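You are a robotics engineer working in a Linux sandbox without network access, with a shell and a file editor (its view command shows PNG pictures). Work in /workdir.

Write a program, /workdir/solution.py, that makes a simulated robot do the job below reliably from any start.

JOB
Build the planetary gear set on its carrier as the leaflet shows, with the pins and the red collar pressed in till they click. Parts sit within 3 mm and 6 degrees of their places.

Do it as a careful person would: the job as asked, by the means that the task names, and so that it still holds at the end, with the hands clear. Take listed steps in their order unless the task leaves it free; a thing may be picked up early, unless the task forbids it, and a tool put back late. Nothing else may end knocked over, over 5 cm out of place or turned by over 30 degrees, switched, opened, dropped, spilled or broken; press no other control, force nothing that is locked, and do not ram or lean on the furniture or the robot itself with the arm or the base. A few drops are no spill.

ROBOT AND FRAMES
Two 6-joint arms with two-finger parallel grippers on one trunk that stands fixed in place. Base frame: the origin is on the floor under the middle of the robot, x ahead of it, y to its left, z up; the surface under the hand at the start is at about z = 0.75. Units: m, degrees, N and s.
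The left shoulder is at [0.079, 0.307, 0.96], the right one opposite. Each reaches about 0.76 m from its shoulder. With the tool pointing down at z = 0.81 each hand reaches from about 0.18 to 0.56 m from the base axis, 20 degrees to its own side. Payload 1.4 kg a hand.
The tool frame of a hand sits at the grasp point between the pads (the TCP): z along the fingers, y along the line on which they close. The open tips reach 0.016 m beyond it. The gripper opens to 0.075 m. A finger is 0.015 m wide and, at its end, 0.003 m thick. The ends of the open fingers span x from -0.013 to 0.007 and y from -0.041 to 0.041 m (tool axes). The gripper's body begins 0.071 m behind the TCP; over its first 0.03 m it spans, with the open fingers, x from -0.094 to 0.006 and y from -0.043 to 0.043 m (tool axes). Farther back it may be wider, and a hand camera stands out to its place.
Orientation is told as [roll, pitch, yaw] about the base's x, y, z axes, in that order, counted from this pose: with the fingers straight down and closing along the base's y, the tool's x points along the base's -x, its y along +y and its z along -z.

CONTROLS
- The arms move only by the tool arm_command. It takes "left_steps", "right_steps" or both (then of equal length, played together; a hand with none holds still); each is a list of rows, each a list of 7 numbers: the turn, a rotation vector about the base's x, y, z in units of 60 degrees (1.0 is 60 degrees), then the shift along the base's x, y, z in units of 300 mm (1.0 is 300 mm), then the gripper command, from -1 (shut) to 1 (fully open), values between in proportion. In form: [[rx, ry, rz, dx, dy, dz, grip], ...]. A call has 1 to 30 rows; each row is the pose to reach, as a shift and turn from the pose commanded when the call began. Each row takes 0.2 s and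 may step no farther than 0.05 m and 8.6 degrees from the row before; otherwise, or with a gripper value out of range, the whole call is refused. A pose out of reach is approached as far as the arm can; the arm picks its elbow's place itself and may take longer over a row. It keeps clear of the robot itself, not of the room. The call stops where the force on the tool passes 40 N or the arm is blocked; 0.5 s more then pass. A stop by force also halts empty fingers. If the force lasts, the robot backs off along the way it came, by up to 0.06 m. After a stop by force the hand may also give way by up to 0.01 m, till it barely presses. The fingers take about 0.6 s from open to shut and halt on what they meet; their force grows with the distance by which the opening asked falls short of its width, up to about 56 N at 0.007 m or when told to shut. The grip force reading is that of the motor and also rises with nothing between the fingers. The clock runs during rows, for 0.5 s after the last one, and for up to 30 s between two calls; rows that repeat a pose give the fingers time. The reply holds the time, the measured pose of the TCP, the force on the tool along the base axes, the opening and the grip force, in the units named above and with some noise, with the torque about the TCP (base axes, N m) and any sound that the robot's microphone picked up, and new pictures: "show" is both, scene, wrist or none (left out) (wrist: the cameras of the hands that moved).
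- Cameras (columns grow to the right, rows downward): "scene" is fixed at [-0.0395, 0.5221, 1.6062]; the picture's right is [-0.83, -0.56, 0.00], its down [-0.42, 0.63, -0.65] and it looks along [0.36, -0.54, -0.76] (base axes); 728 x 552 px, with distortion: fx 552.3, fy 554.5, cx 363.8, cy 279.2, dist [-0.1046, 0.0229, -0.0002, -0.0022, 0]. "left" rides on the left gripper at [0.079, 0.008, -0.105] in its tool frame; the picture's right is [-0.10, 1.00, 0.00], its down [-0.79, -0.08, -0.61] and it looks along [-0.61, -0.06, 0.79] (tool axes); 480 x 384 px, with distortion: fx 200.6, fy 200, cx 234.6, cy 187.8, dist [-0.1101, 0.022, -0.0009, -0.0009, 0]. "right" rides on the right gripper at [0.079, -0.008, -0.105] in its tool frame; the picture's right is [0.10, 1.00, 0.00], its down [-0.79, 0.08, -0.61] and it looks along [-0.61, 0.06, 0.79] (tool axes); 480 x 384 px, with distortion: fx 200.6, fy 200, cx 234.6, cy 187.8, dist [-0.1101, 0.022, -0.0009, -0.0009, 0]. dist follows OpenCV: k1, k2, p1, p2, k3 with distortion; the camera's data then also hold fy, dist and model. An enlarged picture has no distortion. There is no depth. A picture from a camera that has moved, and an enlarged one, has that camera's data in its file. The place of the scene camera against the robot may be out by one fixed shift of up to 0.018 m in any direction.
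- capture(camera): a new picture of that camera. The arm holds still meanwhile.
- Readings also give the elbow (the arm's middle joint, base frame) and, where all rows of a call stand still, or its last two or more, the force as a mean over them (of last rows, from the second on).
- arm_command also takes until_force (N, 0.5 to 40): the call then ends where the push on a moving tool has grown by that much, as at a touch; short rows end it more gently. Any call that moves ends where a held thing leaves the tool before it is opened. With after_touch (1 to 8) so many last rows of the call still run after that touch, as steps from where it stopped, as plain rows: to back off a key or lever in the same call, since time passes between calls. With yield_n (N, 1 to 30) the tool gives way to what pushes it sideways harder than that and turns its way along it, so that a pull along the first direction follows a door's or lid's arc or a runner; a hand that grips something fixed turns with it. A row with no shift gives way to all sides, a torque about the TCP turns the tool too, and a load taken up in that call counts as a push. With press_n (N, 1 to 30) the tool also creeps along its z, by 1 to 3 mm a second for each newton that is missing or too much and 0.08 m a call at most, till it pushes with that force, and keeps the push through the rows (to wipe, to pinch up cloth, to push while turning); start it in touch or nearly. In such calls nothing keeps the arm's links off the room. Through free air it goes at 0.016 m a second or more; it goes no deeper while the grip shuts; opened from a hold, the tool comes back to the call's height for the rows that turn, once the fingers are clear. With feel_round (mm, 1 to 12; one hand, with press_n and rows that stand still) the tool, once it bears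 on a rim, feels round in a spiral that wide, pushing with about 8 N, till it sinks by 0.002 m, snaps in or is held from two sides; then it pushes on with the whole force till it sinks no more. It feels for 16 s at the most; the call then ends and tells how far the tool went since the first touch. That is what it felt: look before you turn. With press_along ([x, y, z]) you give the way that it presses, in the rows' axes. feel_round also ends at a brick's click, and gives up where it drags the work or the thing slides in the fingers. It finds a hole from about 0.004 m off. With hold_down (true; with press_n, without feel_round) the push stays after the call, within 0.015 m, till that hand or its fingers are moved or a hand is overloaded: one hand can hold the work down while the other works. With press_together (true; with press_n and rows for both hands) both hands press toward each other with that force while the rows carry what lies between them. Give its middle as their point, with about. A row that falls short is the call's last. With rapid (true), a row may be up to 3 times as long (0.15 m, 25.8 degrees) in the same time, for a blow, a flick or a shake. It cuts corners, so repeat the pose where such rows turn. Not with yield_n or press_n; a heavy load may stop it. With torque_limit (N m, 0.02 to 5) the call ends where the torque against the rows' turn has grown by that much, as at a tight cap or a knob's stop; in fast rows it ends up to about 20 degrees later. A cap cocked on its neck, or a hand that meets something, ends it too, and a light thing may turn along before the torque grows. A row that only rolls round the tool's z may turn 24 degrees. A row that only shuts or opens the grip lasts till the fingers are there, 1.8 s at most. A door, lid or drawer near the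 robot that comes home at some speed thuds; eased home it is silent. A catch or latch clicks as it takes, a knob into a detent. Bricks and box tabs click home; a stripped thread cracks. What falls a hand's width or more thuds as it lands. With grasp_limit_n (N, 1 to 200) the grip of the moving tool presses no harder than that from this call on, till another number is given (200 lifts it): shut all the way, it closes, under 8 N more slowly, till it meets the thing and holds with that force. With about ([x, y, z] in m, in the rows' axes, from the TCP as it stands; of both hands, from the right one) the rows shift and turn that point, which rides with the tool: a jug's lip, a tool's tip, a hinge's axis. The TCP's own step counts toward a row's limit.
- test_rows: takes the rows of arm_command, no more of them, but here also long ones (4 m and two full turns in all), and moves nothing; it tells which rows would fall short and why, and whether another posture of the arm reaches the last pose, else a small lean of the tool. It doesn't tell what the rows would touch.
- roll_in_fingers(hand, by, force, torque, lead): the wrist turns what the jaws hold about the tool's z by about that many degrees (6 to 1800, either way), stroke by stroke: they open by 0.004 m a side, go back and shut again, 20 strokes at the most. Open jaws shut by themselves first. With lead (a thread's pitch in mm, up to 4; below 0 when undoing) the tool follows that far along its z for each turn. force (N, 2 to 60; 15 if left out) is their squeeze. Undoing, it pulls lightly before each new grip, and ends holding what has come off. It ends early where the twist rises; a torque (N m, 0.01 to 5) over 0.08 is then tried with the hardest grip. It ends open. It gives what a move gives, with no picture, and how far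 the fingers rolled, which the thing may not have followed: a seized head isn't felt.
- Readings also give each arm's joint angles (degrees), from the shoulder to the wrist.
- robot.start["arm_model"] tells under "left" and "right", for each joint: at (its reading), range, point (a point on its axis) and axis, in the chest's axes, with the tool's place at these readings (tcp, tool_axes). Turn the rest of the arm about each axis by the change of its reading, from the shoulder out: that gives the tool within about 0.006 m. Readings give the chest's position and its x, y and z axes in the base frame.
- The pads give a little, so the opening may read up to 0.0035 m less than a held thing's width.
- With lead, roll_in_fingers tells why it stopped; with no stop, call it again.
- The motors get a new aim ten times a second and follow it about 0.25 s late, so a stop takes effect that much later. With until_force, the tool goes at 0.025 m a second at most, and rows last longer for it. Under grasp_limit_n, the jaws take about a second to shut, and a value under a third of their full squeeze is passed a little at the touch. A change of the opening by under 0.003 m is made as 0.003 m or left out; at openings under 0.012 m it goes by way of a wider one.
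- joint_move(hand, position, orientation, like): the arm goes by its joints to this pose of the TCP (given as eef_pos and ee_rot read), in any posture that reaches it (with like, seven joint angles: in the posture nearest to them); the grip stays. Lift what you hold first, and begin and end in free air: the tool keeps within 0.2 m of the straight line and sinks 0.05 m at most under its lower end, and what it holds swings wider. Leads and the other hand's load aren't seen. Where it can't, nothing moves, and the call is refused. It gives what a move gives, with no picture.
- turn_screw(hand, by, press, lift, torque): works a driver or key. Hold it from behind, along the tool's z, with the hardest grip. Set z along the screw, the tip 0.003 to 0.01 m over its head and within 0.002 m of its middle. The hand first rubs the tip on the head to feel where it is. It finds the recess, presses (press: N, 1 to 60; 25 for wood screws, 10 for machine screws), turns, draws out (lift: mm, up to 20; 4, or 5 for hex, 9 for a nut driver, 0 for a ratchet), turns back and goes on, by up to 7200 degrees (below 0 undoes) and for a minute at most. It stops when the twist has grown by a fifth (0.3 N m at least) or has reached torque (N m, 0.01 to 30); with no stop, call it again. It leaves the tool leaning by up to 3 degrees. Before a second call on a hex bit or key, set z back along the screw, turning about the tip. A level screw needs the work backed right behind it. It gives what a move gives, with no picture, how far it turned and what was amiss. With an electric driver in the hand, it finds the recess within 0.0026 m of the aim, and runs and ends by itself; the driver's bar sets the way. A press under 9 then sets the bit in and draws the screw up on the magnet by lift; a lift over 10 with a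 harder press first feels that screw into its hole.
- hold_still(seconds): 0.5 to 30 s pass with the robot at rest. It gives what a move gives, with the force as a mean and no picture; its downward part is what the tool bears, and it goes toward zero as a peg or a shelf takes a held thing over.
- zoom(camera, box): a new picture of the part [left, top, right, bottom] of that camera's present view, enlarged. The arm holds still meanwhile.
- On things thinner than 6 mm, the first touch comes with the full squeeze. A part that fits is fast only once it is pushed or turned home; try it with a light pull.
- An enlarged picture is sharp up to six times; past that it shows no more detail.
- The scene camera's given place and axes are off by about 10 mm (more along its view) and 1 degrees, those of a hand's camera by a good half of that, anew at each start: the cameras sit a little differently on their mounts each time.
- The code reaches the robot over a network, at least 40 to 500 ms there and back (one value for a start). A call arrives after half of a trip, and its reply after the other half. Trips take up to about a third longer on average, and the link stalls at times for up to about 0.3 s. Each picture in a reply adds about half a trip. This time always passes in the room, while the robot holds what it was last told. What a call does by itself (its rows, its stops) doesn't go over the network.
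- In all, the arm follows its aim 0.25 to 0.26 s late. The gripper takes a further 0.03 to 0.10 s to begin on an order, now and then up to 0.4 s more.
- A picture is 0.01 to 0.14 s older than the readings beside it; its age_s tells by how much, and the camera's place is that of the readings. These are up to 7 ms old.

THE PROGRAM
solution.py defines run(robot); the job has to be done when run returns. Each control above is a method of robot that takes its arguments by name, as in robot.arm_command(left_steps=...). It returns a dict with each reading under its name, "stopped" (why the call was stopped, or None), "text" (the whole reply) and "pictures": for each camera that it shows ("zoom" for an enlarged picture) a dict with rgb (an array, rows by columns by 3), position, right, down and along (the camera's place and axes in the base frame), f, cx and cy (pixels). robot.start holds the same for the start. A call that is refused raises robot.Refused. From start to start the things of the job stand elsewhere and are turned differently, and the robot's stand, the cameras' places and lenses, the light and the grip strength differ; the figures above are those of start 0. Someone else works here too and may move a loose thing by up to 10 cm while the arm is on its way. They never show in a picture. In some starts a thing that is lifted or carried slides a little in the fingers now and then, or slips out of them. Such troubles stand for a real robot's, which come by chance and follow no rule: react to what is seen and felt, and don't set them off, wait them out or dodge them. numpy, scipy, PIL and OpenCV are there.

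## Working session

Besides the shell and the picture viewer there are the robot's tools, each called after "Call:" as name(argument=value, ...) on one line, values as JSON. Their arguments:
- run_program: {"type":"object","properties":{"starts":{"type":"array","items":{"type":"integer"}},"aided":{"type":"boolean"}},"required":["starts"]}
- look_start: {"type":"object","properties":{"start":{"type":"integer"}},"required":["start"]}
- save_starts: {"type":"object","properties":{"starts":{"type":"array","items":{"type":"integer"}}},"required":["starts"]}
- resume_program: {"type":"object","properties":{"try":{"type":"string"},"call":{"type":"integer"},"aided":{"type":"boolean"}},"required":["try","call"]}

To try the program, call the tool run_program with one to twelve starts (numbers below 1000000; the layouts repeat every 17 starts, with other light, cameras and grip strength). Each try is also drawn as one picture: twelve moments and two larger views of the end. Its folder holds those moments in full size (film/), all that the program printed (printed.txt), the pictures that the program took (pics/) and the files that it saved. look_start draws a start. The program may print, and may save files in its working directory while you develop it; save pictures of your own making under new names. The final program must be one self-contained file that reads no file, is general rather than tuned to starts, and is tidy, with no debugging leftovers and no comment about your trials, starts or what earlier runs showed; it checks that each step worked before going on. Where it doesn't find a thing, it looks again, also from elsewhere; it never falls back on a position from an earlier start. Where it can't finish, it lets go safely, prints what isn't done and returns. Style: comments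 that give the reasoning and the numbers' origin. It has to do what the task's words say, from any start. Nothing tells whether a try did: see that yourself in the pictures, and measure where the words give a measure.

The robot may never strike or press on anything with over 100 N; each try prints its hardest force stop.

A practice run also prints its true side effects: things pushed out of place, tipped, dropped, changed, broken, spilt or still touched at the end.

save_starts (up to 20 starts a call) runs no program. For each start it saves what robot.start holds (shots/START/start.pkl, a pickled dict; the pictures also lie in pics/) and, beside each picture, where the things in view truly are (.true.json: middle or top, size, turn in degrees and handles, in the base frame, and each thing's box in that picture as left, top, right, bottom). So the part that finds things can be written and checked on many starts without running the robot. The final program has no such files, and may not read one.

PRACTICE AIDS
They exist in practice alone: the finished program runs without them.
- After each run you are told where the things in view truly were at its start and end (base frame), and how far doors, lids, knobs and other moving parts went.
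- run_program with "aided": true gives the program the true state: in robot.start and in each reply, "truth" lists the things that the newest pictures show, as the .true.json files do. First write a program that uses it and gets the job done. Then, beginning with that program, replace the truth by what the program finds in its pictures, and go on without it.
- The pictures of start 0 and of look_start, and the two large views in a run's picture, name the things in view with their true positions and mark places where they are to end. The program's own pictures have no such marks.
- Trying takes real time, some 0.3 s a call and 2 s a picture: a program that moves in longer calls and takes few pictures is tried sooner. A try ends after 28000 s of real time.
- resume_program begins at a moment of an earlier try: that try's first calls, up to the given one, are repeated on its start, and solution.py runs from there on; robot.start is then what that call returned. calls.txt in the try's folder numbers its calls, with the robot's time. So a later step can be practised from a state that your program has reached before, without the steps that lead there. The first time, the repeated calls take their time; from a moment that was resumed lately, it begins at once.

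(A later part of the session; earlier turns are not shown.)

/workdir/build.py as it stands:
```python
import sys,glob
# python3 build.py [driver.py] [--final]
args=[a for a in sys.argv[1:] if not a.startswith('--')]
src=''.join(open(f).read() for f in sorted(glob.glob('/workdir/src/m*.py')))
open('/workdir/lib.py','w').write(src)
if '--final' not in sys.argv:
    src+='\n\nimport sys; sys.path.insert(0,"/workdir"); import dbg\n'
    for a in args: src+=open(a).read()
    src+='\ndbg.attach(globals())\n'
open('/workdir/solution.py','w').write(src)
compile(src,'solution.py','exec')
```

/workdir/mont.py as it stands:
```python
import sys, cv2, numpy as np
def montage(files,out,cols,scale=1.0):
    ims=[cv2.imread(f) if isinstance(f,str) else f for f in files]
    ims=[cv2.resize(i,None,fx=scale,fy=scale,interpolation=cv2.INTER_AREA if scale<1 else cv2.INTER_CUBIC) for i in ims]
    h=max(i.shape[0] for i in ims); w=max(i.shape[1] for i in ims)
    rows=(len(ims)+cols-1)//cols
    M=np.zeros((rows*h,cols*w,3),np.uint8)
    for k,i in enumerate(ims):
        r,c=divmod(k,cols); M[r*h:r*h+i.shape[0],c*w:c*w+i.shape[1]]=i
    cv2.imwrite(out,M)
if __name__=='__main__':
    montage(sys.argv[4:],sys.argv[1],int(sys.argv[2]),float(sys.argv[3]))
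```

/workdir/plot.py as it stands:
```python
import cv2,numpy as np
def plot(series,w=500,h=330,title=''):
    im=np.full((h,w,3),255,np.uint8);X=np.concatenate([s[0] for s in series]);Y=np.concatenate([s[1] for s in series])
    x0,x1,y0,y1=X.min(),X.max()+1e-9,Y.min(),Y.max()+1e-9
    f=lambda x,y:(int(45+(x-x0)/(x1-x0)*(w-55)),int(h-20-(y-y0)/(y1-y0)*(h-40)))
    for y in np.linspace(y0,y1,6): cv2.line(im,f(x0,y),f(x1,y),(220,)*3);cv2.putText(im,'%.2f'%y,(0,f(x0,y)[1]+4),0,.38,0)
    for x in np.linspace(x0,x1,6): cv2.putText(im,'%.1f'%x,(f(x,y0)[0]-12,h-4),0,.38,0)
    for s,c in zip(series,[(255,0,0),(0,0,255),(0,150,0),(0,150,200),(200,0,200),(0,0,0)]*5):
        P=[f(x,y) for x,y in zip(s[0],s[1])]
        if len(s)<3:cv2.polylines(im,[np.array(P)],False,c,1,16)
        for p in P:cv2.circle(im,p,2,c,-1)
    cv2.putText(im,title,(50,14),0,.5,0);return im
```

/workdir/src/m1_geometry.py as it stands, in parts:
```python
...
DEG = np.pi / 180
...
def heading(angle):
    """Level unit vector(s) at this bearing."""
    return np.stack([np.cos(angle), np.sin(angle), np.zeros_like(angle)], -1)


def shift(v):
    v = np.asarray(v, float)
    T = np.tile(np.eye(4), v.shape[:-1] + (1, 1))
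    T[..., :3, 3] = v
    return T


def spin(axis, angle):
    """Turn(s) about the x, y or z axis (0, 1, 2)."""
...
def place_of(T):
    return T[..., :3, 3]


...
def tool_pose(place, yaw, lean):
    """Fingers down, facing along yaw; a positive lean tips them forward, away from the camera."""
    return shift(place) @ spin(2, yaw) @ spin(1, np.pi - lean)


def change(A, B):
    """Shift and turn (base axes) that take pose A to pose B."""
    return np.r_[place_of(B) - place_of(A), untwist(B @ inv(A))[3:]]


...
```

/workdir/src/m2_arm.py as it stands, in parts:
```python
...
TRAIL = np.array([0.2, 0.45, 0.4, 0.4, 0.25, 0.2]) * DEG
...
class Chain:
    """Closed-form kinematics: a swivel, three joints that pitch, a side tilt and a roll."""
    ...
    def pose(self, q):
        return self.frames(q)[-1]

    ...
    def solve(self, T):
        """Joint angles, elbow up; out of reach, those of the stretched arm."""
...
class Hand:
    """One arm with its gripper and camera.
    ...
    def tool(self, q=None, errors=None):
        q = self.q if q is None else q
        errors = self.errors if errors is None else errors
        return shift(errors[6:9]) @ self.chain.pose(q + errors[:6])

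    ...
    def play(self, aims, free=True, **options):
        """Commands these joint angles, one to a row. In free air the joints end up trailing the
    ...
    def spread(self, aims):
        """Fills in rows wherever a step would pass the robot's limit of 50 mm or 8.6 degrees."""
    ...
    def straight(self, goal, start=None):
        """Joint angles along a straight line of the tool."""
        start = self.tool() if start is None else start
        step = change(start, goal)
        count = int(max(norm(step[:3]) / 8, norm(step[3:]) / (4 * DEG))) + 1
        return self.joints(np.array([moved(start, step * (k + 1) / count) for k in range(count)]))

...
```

Call:
run_program(starts=[4,13])

```text
start 4: the program ran to its end; ended at 153 s after 120 calls; force stops 0; side effects: none; picture: runs/010_start4/film.png
truly, at the start (base frame, m): needle thrust bearing middle [0.345, 0.012, 0.764], turned -89.0 degrees; centre gear middle [0.348, -0.1, 0.761], turned 60.0 degrees; planet pinion middle [0.667, 0.331, 0.76], turned 5.0 degrees; planet pinion middle [0.497, 0.393, 0.76], turned -19.0 degrees; planet pinion middle [0.515, 0.179, 0.76], turned -156.0 degrees; planet pinion middle [0.506, 0.242, 0.76], turned 31.0 degrees; ring gear middle [0.482, -0.155, 0.76], turned 2.0 degrees; star plate middle [0.355, 0.106, 0.764], turned -45.0 degrees; pinion pin middle [0.546, 0.327, 0.756], turned -6.0 degrees; pinion pin middle [0.441, 0.196, 0.756], turned 169.0 degrees; pinion pin middle [0.315, 0.24, 0.756], turned 144.0 degrees; pinion pin middle [0.503, 0.451, 0.756], turned 104.0 degrees; lock collar middle [0.37, -0.207, 0.756], turned -96.0 degrees; planet carrier middle [0.51, 0.07, 0.786], turned -90.0 degrees; bore plug middle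 [0.36, 0.504, 0.76], turned -90.0 degrees; bore plug middle [0.36, 0.556, 0.76], turned -90.0 degrees
truly, at the end (base frame, m): needle thrust bearing middle [0.345, 0.012, 0.764], turned -89.0 degrees; centre gear middle [0.348, -0.1, 0.761], turned 60.0 degrees; planet pinion middle [0.667, 0.331, 0.76], turned 5.0 degrees; planet pinion middle [0.497, 0.393, 0.76], turned -19.0 degrees; planet pinion middle [0.515, 0.179, 0.76], turned -156.0 degrees; planet pinion middle [0.506, 0.242, 0.76], turned 31.0 degrees; ring gear middle [0.482, -0.155, 0.76], turned 2.0 degrees; star plate middle [0.355, 0.106, 0.764], turned -45.0 degrees; pinion pin middle [0.546, 0.327, 0.756], turned -6.0 degrees; pinion pin middle [0.441, 0.196, 0.756], turned 169.0 degrees; pinion pin middle [0.315, 0.24, 0.756], turned 144.0 degrees; pinion pin middle [0.503, 0.451, 0.756], turned 104.0 degrees; lock collar middle [0.37, -0.207, 0.756], turned -96.0 degrees; planet carrier middle [0.51, 0.07, 0.786], turned -90.0 degrees; leaflet middle [0.73, 0.016, 0.883], turned -78.0 degrees
[-172.9956274   -88.01781681  -11.75888171  -74.19330148  -87.98
 -117.9856274 ] [148.0043726  117.98218319 161.24111829 101.80669852  88.02
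 118.0143726 ] [4.39823585e+01 7.05660600e-03 1.66283030e+02]

start 13: the program ran to its end; ended at 157 s after 120 calls; force stops 0; side effects: none; picture: runs/010_start13/film.png
truly, at the start (base frame, m): needle thrust bearing middle [0.304, -0.048, 0.764], turned -86.0 degrees; centre gear middle [0.289, -0.229, 0.761], turned -78.0 degrees; planet pinion middle [0.386, 0.366, 0.76], turned 65.0 degrees; planet pinion middle [0.259, 0.327, 0.76], turned -87.0 degrees; planet pinion middle [0.45, 0.165, 0.76], turned 80.0 degrees; planet pinion middle [0.265, 0.265, 0.76], turned 178.0 degrees; ring gear middle [0.485, -0.223, 0.76], turned -159.0 degrees; star plate middle [0.305, 0.056, 0.764], turned -45.0 degrees; pinion pin middle [0.247, 0.165, 0.756], turned -65.0 degrees; pinion pin middle [0.525, 0.224, 0.756], turned -95.0 degrees; pinion pin middle [0.472, 0.309, 0.756], turned 45.0 degrees; pinion pin middle [0.548, 0.183, 0.756], turned 176.0 degrees; lock collar middle [0.52, -0.089, 0.756], turned 104.0 degrees; planet carrier middle [0.46, 0.02, 0.786], turned -90.0 degrees; bore plug middle [0.31, 0.454, 0.76], turned -90.0 degrees; bore plug middle [0.31, 0.506, 0.76], turned -90.0 degrees
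truly, at the end (base frame, m): needle thrust bearing middle [0.304, -0.048, 0.764], turned -86.0 degrees; centre gear middle [0.289, -0.229, 0.761], turned -78.0 degrees; planet pinion middle [0.386, 0.366, 0.76], turned 65.0 degrees; planet pinion middle [0.259, 0.327, 0.76], turned -87.0 degrees; planet pinion middle [0.45, 0.165, 0.76], turned 80.0 degrees; planet pinion middle [0.265, 0.265, 0.76], turned 178.0 degrees; ring gear middle [0.485, -0.223, 0.76], turned -159.0 degrees; star plate middle [0.305, 0.056, 0.764], turned -45.0 degrees; pinion pin middle [0.247, 0.165, 0.756], turned -65.0 degrees; pinion pin middle [0.525, 0.224, 0.756], turned -95.0 degrees; pinion pin middle [0.472, 0.309, 0.756], turned 45.0 degrees; pinion pin middle [0.548, 0.183, 0.756], turned 176.0 degrees; lock collar middle [0.52, -0.089, 0.756], turned 104.0 degrees; planet carrier middle [0.46, 0.02, 0.786], turned -90.0 degrees; leaflet middle [0.707, 0.077, 0.883], turned -87.0 degrees
[-172.97359414  -88.03534265  -11.73954998  -74.25896374  -88.03911585
 -118.01355944] [148.02640586 117.96465735 161.26045002 101.74103626  87.96088415
 117.98644056] [ 4.41888285e+01 -4.07471090e-02  1.66280347e+02]
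```

```bash
cd /workdir && python3 -c "
import pickle,numpy as np,glob
np.set_printoptions(precision=2,suppress=True,linewidth=150)
L=np.concatenate([pickle.load(open(f,'rb')) for f in glob.glob('runs/010*/log.pkl')])
L[...,3:]*=57.3
for i,n in enumerate('long 0 0 0 down10 0 0 lat 0 0 d4 d4'.split()): print(n.ljust(7),L[:,i].mean(0),np.sqrt((L[:,i]**2).mean(0)))
"
```

```text
long    [ 0.29 -0.75 -1.56  0.01  0.06 -0.18] [2.27 4.22 2.93 0.34 0.6  0.9 ]
0       [ 0.31 -1.72 -0.08  0.05 -0.08 -0.26] [2.02 4.09 2.7  0.31 0.54 0.91]
0       [ 0.3  -0.91 -0.36  0.03 -0.08 -0.22] [2.24 4.12 3.03 0.38 0.56 0.91]
0       [ 0.24 -1.58 -0.77  0.03 -0.05 -0.25] [2.25 4.12 2.97 0.36 0.57 0.91]
down10  [ 0.54 -0.29  1.06 -0.11 -0.03  0.02] [1.56 1.45 1.89 0.25 0.26 0.22]
0       [-0.47 -0.17 -0.84  0.07 -0.02  0.01] [1.38 1.54 1.86 0.22 0.24 0.19]
0       [-0.44  0.06 -0.52  0.02  0.11 -0.02] [1.64 1.51 2.18 0.19 0.34 0.18]
lat     [ 0.29 -0.21  0.21 -0.03 -0.02  0.01] [1.91 1.58 1.9  0.2  0.4  0.2 ]
0       [-0.07  0.01 -0.41  0.04 -0.01 -0.06] [2.06 1.64 1.55 0.34 0.42 0.22]
0       [-0.4  -0.36 -0.4  -0.01  0.09  0.06] [2.24 1.94 1.79 0.38 0.45 0.22]
d4      [ 0.45 -0.03  1.47  0.02 -0.1  -0.01] [1.95 1.69 2.22 0.31 0.32 0.17]
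d4      [-0.05 -0.12  0.44 -0.04 -0.06 -0.02] [1.48 1.44 1.68 0.23 0.27 0.21]
```

```bash
cd /workdir && cat > d1.py <<'E'
import pickle
def run(robot):
    rng=np.random.default_rng(1);log=[]
    H=Hand(robot,'left')
    g=tool_pose([480,60,850],-45*DEG,25*DEG)
    H.play(H.spread(list(H.straight(g)[::3])),free=False)
    q0=H.aim.copy()
    for a in np.r_[np.arange(0,2.01,.08),np.arange(2,-.5,-.08),np.arange(-.5,1.5,.25),np.arange(1.5,-1.5,-.25)]:
        H.play([q0+a*DEG*np.array([1,-1,1,1,1,1])],free=False);log.append((H.aim.copy(),H.q.copy()))
    log2=[]
    for k in range(16):
        c=q0+rng.normal(0,1,6)*DEG
        amp=np.linspace(1,0,21 if k%2 else 11)[:,None]*2.5*TRAIL*((-1)**np.arange(21 if k%2 else 11))[:,None]
        H.play(list(c+amp),free=False);log2.append((H.aim.copy(),H.q.copy()))
    pickle.dump((np.array(log),np.array(log2)),open('log.pkl','wb'))
E
python3 build.py d1.py
```

```text
(no output)
```

Call:
run_program(starts=[4])

```text
start 4: the program crashed; ended at 89 s after 85 calls; force stops 0; side effects: none; picture: runs/011_start4/film.png
truly, at the start (base frame, m): needle thrust bearing middle [0.345, 0.012, 0.764], turned -89.0 degrees; centre gear middle [0.348, -0.1, 0.761], turned 60.0 degrees; planet pinion middle [0.667, 0.331, 0.76], turned 5.0 degrees; planet pinion middle [0.497, 0.393, 0.76], turned -19.0 degrees; planet pinion middle [0.515, 0.179, 0.76], turned -156.0 degrees; planet pinion middle [0.506, 0.242, 0.76], turned 31.0 degrees; ring gear middle [0.482, -0.155, 0.76], turned 2.0 degrees; star plate middle [0.355, 0.106, 0.764], turned -45.0 degrees; pinion pin middle [0.546, 0.327, 0.756], turned -6.0 degrees; pinion pin middle [0.441, 0.196, 0.756], turned 169.0 degrees; pinion pin middle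 [0.315, 0.24, 0.756], turned 144.0 degrees; pinion pin middle [0.503, 0.451, 0.756], turned 104.0 degrees; lock collar middle [0.37, -0.207, 0.756], turned -96.0 degrees; planet carrier middle [0.51, 0.07, 0.786], turned -90.0 degrees; bore plug middle [0.36, 0.504, 0.76], turned -90.0 degrees; bore plug middle [0.36, 0.556, 0.76], turned -90.0 degrees
truly, at the end (base frame, m): needle thrust bearing middle [0.345, 0.012, 0.764], turned -89.0 degrees; centre gear middle [0.348, -0.1, 0.761], turned 60.0 degrees; planet pinion middle [0.667, 0.331, 0.76], turned 5.0 degrees; planet pinion middle [0.497, 0.393, 0.76], turned -19.0 degrees; planet pinion middle [0.515, 0.179, 0.76], turned -156.0 degrees; planet pinion middle [0.506, 0.242, 0.76], turned 31.0 degrees; ring gear middle [0.482, -0.155, 0.76], turned 2.0 degrees; star plate middle [0.355, 0.106, 0.764], turned -45.0 degrees; pinion pin middle [0.546, 0.327, 0.756], turned -6.0 degrees; pinion pin middle [0.441, 0.196, 0.756], turned 169.0 degrees; pinion pin middle [0.315, 0.24, 0.756], turned 144.0 degrees; pinion pin middle [0.503, 0.451, 0.756], turned 104.0 degrees; lock collar middle [0.37, -0.207, 0.756], turned -96.0 degrees; planet carrier middle [0.51, 0.07, 0.786], turned -90.0 degrees; leaflet middle [0.73, 0.016, 0.883], turned -78.0 degrees
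Traceback (most recent call last):
  File "solution.py", line 480, in run
    H.play(list(c+amp),free=False);log2.append((H.aim.copy(),H.q.copy()))
    ~~~~~~^^^^^^^^^^^^^^^^^^^^^^^^
  File "solution.py", line 243, in play
    self.take_reading(self.robot.arm_command(**{self.side + '_steps': rows}, **options))
                      ~~~~~~~~~~~~~~~~~~~~~~^^^^^^^^^^^^^^^^^^^^^^^^^^^^^^^^^^^^^^^^^^^
Refused: row 1 steps farther than a row can; nothing moved
```

```bash
cd /workdir && python3 -c "
import pickle,numpy as np,glob
from plot import plot
from mont import montage
np.set_printoptions(precision=2,suppress=True,linewidth=150)
L,M=pickle.load(open(glob.glob('runs/011*/log.pkl')[0],'rb'))
L=np.degrees(L-L[0,0]);n=np.arange(len(L))
montage([plot([(n,L[:,0,j]),(n,L[:,1,j])],600,400,'joint %d'%j) for j in range(6)],'v/a.png',3)
E=np.degrees(M[:,1]-M[:,0])
for k in(0,1):print(E[k::2].mean(0),E[k::2].std(0))
"
```

```text
Traceback (most recent call last):
  File "<string>", line 6, in <module>
    L,M=pickle.load(open(glob.glob('runs/011*/log.pkl')[0],'rb'))
                         ~~~~~~~~~~~~~~~~~~~~~~~~~~~~~~^^^
IndexError: list index out of range
```

View /workdir/v/a.png

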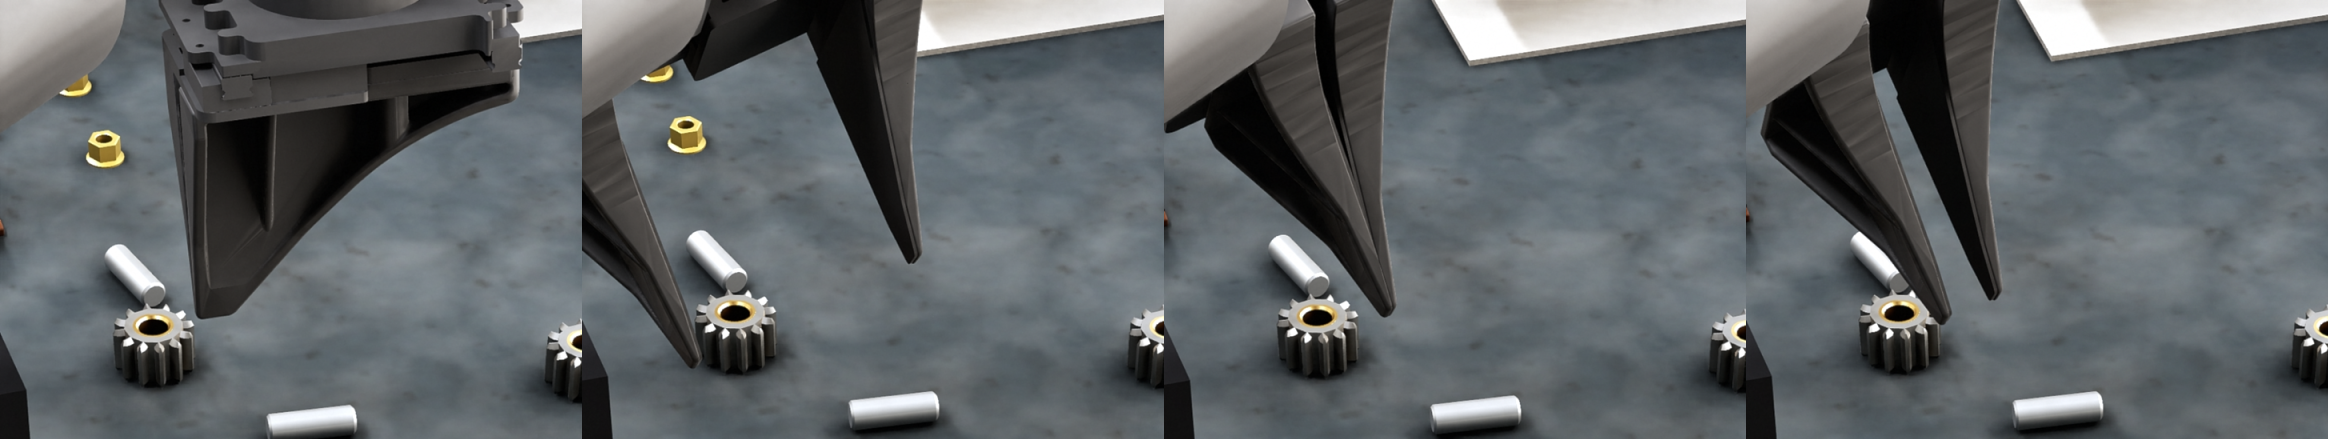

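```bash
cd /workdir && sed -i 's/H.play(list(c+amp),free=False)/H.play(H.spread(list(c+amp)),free=False)/' d1.py && python3 build.py d1.py && rm v/a.png
```

```text
(no output)
```

Call:
run_program(starts=[4])

```text
start 4: the program ran to its end; ended at 132 s after 95 calls; force stops 0; side effects: none; picture: runs/012_start4/film.png
truly, at the start (base frame, m): needle thrust bearing middle [0.345, 0.012, 0.764], turned -89.0 degrees; centre gear middle [0.348, -0.1, 0.761], turned 60.0 degrees; planet pinion middle [0.667, 0.331, 0.76], turned 5.0 degrees; planet pinion middle [0.497, 0.393, 0.76], turned -19.0 degrees; planet pinion middle [0.515, 0.179, 0.76], turned -156.0 degrees; planet pinion middle [0.506, 0.242, 0.76], turned 31.0 degrees; ring gear middle [0.482, -0.155, 0.76], turned 2.0 degrees; star plate middle [0.355, 0.106, 0.764], turned -45.0 degrees; pinion pin middle [0.546, 0.327, 0.756], turned -6.0 degrees; pinion pin middle [0.441, 0.196, 0.756], turned 169.0 degrees; pinion pin middle [0.315, 0.24, 0.756], turned 144.0 degrees; pinion pin middle [0.503, 0.451, 0.756], turned 104.0 degrees; lock collar middle [0.37, -0.207, 0.756], turned -96.0 degrees; planet carrier middle [0.51, 0.07, 0.786], turned -90.0 degrees; bore plug middle [0.36, 0.504, 0.76], turned -90.0 degrees; bore plug middle [0.36, 0.556, 0.76], turned -90.0 degrees
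truly, at the end (base frame, m): needle thrust bearing middle [0.345, 0.012, 0.764], turned -89.0 degrees; centre gear middle [0.348, -0.1, 0.761], turned 60.0 degrees; planet pinion middle [0.667, 0.331, 0.76], turned 5.0 degrees; planet pinion middle [0.497, 0.393, 0.76], turned -19.0 degrees; planet pinion middle [0.515, 0.179, 0.76], turned -156.0 degrees; planet pinion middle [0.506, 0.242, 0.76], turned 31.0 degrees; ring gear middle [0.482, -0.155, 0.76], turned 2.0 degrees; star plate middle [0.355, 0.106, 0.764], turned -45.0 degrees; pinion pin middle [0.546, 0.327, 0.756], turned -6.0 degrees; pinion pin middle [0.441, 0.196, 0.756], turned 169.0 degrees; pinion pin middle [0.315, 0.24, 0.756], turned 144.0 degrees; pinion pin middle [0.503, 0.451, 0.756], turned 104.0 degrees; lock collar middle [0.37, -0.207, 0.756], turned -96.0 degrees; planet carrier middle [0.51, 0.07, 0.786], turned -90.0 degrees; leaflet middle [0.73, 0.016, 0.883], turned -78.0 degrees
```

```bash
cd /workdir && python3 -c "
import pickle,numpy as np,glob
from plot import plot
from mont import montage
np.set_printoptions(precision=2,suppress=True,linewidth=150)
L,M=pickle.load(open(glob.glob('runs/012*/log.pkl')[0],'rb'))
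L=np.degrees(L-L[0,0]);n=np.arange(len(L))
montage([plot([(n,L[:,0,j]),(n,L[:,1,j])],560,380,'joint %d'%j) for j in range(6)],'v/a.png',3)
E=np.degrees(M[:,1]-M[:,0])
for k in(0,1):print(E[k::2].mean(0),E[k::2].std(0))
"
```

```text
[-0.    0.04  0.1  -0.07 -0.05 -0.06] [0.07 0.17 0.29 0.23 0.11 0.05]
[-0.01  0.09  0.03 -0.04 -0.12 -0.05] [0.08 0.12 0.12 0.1  0.11 0.08]
```

View /workdir/v/a.png

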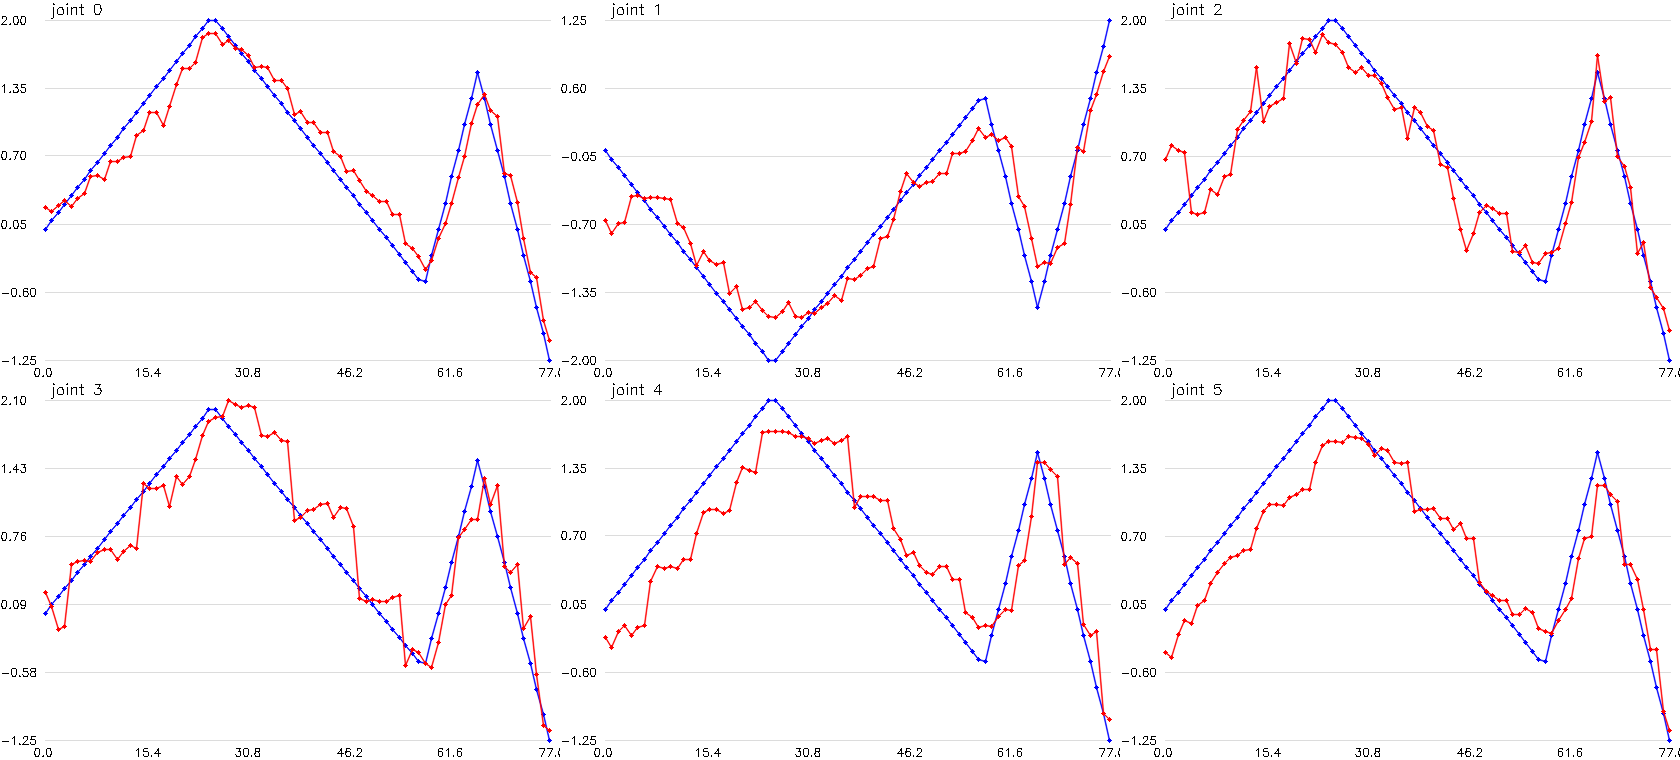

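```bash
cd /workdir && python3 -c "
import pickle,numpy as np,glob,lib
from plot import plot
from mont import montage
np.set_printoptions(precision=2,suppress=True,linewidth=150)
L,M=pickle.load(open(glob.glob('runs/012*/log.pkl')[0],'rb'))
C=lib.Chain(pickle.load(open('shots/4/start.pkl','rb')),'left')
Y=lib.spin(2,-L[0,0,0])[:3,:3]
f=lambda L:np.array([(lib.change(C.pose(a),C.pose(b)).reshape(2,3)@Y.T).ravel()*[1,1,1,57.3,57.3,57.3] for a,b in L])
E=f(L);n=np.arange(len(L));P=(lib.place_of(C.pose(L))-lib.place_of(C.pose(L[0,0])))@Y.T
montage([plot([(n,P[:,0,j]),(n,P[:,1,j])],560,380,'pos %d'%j) for j in range(3)],'v/a.png',3)
E=f(M);print(E)
for k in(0,1):print(E[k::2].mean(0),E[k::2].std(0))
"
```

```text
[[-1.14  0.02 -2.89  0.11  0.2   0.17]
 [-0.9  -0.23 -1.99  0.05  0.27 -0.14]
 [-0.08  0.17 -0.56 -0.05  0.23  0.05]
 [ 0.02  0.34 -2.53  0.2   0.14  0.1 ]
 [-0.27 -0.56 -0.13  0.09 -0.02 -0.01]
 [-0.14  0.36 -0.84  0.15  0.15  0.07]
 [ 0.83  0.82  0.21 -0.03  0.01  0.19]
 [-0.97  0.21 -0.22  0.04  0.07  0.12]
 [-0.39 -0.14 -1.89 -0.06  0.26  0.04]
 [-0.39  1.25 -0.82 -0.05  0.15  0.24]
 [-0.28  0.6   0.91  0.1  -0.07  0.18]
 [ 0.71 -0.25  0.43  0.03 -0.16  0.12]
 [ 0.24  0.22  0.16 -0.13 -0.26  0.05]
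 [-0.23  0.44 -0.94  0.03  0.08  0.03]
 [-1.92 -0.39 -2.28  0.14  0.31 -0.07]
 [ 0.45 -0.34  0.14  0.23 -0.02  0.14]]
[-0.38  0.09 -0.81  0.02  0.08  0.08] [0.78 0.44 1.28 0.09 0.19 0.09]
[-0.18  0.22 -0.84  0.08  0.08  0.08] [0.55 0.48 0.94 0.09 0.12 0.1 ]
```

View /workdir/v/a.png

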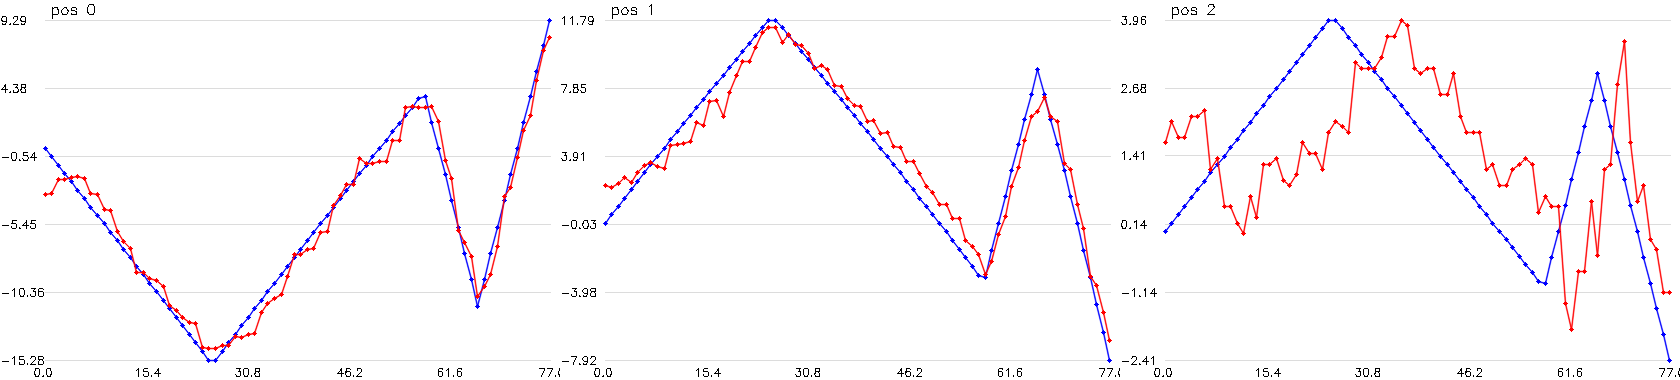

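```bash
cd /workdir && cat > d1.py <<'E'
import pickle
def run(robot):
    rng=np.random.default_rng(1);log=[]
    H=Hand(robot,'left');C=H.chain
    for k in range(18):
        lean=rng.uniform(20,40)*DEG
        g=tool_pose([rng.uniform(420,480),rng.uniform(0,100),850],-45*DEG,lean)
        H.play(H.spread(list(H.straight(shift([0,0,20])@g)[::3])+list(H.straight(g,shift([0,0,20])@g))),free=False)
        off=np.zeros(3);e=[];mode=k%3
        for i in range(10):
            miss=change(H.tool(),g)[:3];e.append(miss)
            off+=miss*[0.9,0.6,0.5][mode]
            g=shift([0,0,-2.0*(i>1)])@g
            T=shift(off)@g
            if mode<2: rows=[C.solve(T)]*2
            else:
                a=np.arange(9)
                rows=[C.solve(shift((1-j/8)*2.5*heading(j*2*np.pi/3))@T) for j in a]
            H.play(rows,free=False)
        log.append(e)
    pickle.dump(np.array(log),open('log.pkl','wb'))
E
python3 build.py d1.py
```

```text
(no output)
```

Call:
run_program(starts=[13])

```text
start 13: the program ran to its end; ended at 306 s after 198 calls; force stops 0; side effects: none; picture: runs/013_start13/film.png
truly, at the start (base frame, m): needle thrust bearing middle [0.304, -0.048, 0.764], turned -86.0 degrees; centre gear middle [0.289, -0.229, 0.761], turned -78.0 degrees; planet pinion middle [0.386, 0.366, 0.76], turned 65.0 degrees; planet pinion middle [0.259, 0.327, 0.76], turned -87.0 degrees; planet pinion middle [0.45, 0.165, 0.76], turned 80.0 degrees; planet pinion middle [0.265, 0.265, 0.76], turned 178.0 degrees; ring gear middle [0.485, -0.223, 0.76], turned -159.0 degrees; star plate middle [0.305, 0.056, 0.764], turned -45.0 degrees; pinion pin middle [0.247, 0.165, 0.756], turned -65.0 degrees; pinion pin middle [0.525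, 0.224, 0.756], turned -95.0 degrees; pinion pin middle [0.472, 0.309, 0.756], turned 45.0 degrees; pinion pin middle [0.548, 0.183, 0.756], turned 176.0 degrees; lock collar middle [0.52, -0.089, 0.756], turned 104.0 degrees; planet carrier middle [0.46, 0.02, 0.786], turned -90.0 degrees; bore plug middle [0.31, 0.454, 0.76], turned -90.0 degrees; bore plug middle [0.31, 0.506, 0.76], turned -90.0 degrees
truly, at the end (base frame, m): needle thrust bearing middle [0.304, -0.048, 0.764], turned -86.0 degrees; centre gear middle [0.289, -0.229, 0.761], turned -78.0 degrees; planet pinion middle [0.386, 0.366, 0.76], turned 65.0 degrees; planet pinion middle [0.259, 0.327, 0.76], turned -87.0 degrees; planet pinion middle [0.45, 0.165, 0.76], turned 80.0 degrees; planet pinion middle [0.265, 0.265, 0.76], turned 178.0 degrees; ring gear middle [0.485, -0.223, 0.76], turned -159.0 degrees; star plate middle [0.305, 0.056, 0.764], turned -45.0 degrees; pinion pin middle [0.247, 0.165, 0.756], turned -65.0 degrees; pinion pin middle [0.525, 0.224, 0.756], turned -95.0 degrees; pinion pin middle [0.472, 0.309, 0.756], turned 45.0 degrees; pinion pin middle [0.548, 0.183, 0.756], turned 176.0 degrees; lock collar middle [0.52, -0.089, 0.756], turned 104.0 degrees; planet carrier middle [0.46, 0.02, 0.786], turned -90.0 degrees; leaflet middle [0.707, 0.077, 0.883], turned -87.0 degrees; bore plug middle [0.31, 0.454, 0.76], turned -90.0 degrees
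```

```bash
cd /workdir && python3 -c "
import pickle,numpy as np,glob
np.set_printoptions(precision=2,suppress=True,linewidth=150)
L=pickle.load(open(glob.glob('runs/013*/log.pkl')[0],'rb'))
for m in range(3):
  E=L[m::3];print('lat',np.sqrt((E[...,:2]**2).sum(-1).mean(0)),'z',np.sqrt((E[...,2]**2).mean(0)))
print(L[0].T,L[1].T,L[2].T,sep='\n')
"
```

```text
lat [1.69 0.95 1.02 0.84 0.78 1.34 1.25 0.86 0.27 0.47] z [3.76 0.82 1.38 0.58 1.04 1.05 0.68 0.74 0.68 0.52]
lat [1.92 0.83 0.8  0.67 0.54 0.72 0.83 0.25 0.3  0.45] z [4.15 0.62 0.96 0.49 0.78 1.1  0.77 0.38 0.57 0.47]
lat [1.33 1.16 0.53 0.67 0.67 0.62 0.66 0.46 0.71 0.54] z [3.67 1.22 1.06 0.74 0.53 0.85 0.5  0.4  0.56 0.64]
[[-2.27  0.83  1.13 -0.87 -0.87  0.03  0.83  0.33 -0.07 -0.17]
 [ 0.32 -1.28 -0.48  0.52  0.72  0.02 -0.38 -0.08  0.12  0.32]
 [-4.3   1.6   1.9  -0.1  -2.1  -0.2   0.    0.2  -0.6  -0.7 ]]
[[-1.09  0.11  0.31  0.11 -0.09 -0.19  0.01 -0.09 -0.19 -0.39]
 [ 1.53  0.73 -0.07  0.23  0.33  0.23 -0.47 -0.27  0.03 -0.67]
 [-3.1  -0.1   0.2  -1.    0.1  -1.3   0.6   0.2  -0.7   0.7 ]]
[[ 0.65  0.55 -0.15 -0.45 -0.25 -0.15  0.05 -0.15 -0.05 -0.05]
 [ 1.66 -0.04 -0.34 -0.64 -0.24  0.36 -0.34  0.36 -0.04 -0.94]
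 [-2.7   0.7   0.6  -0.2  -0.1  -0.5   0.4  -0.2   0.5   0.6 ]]
```

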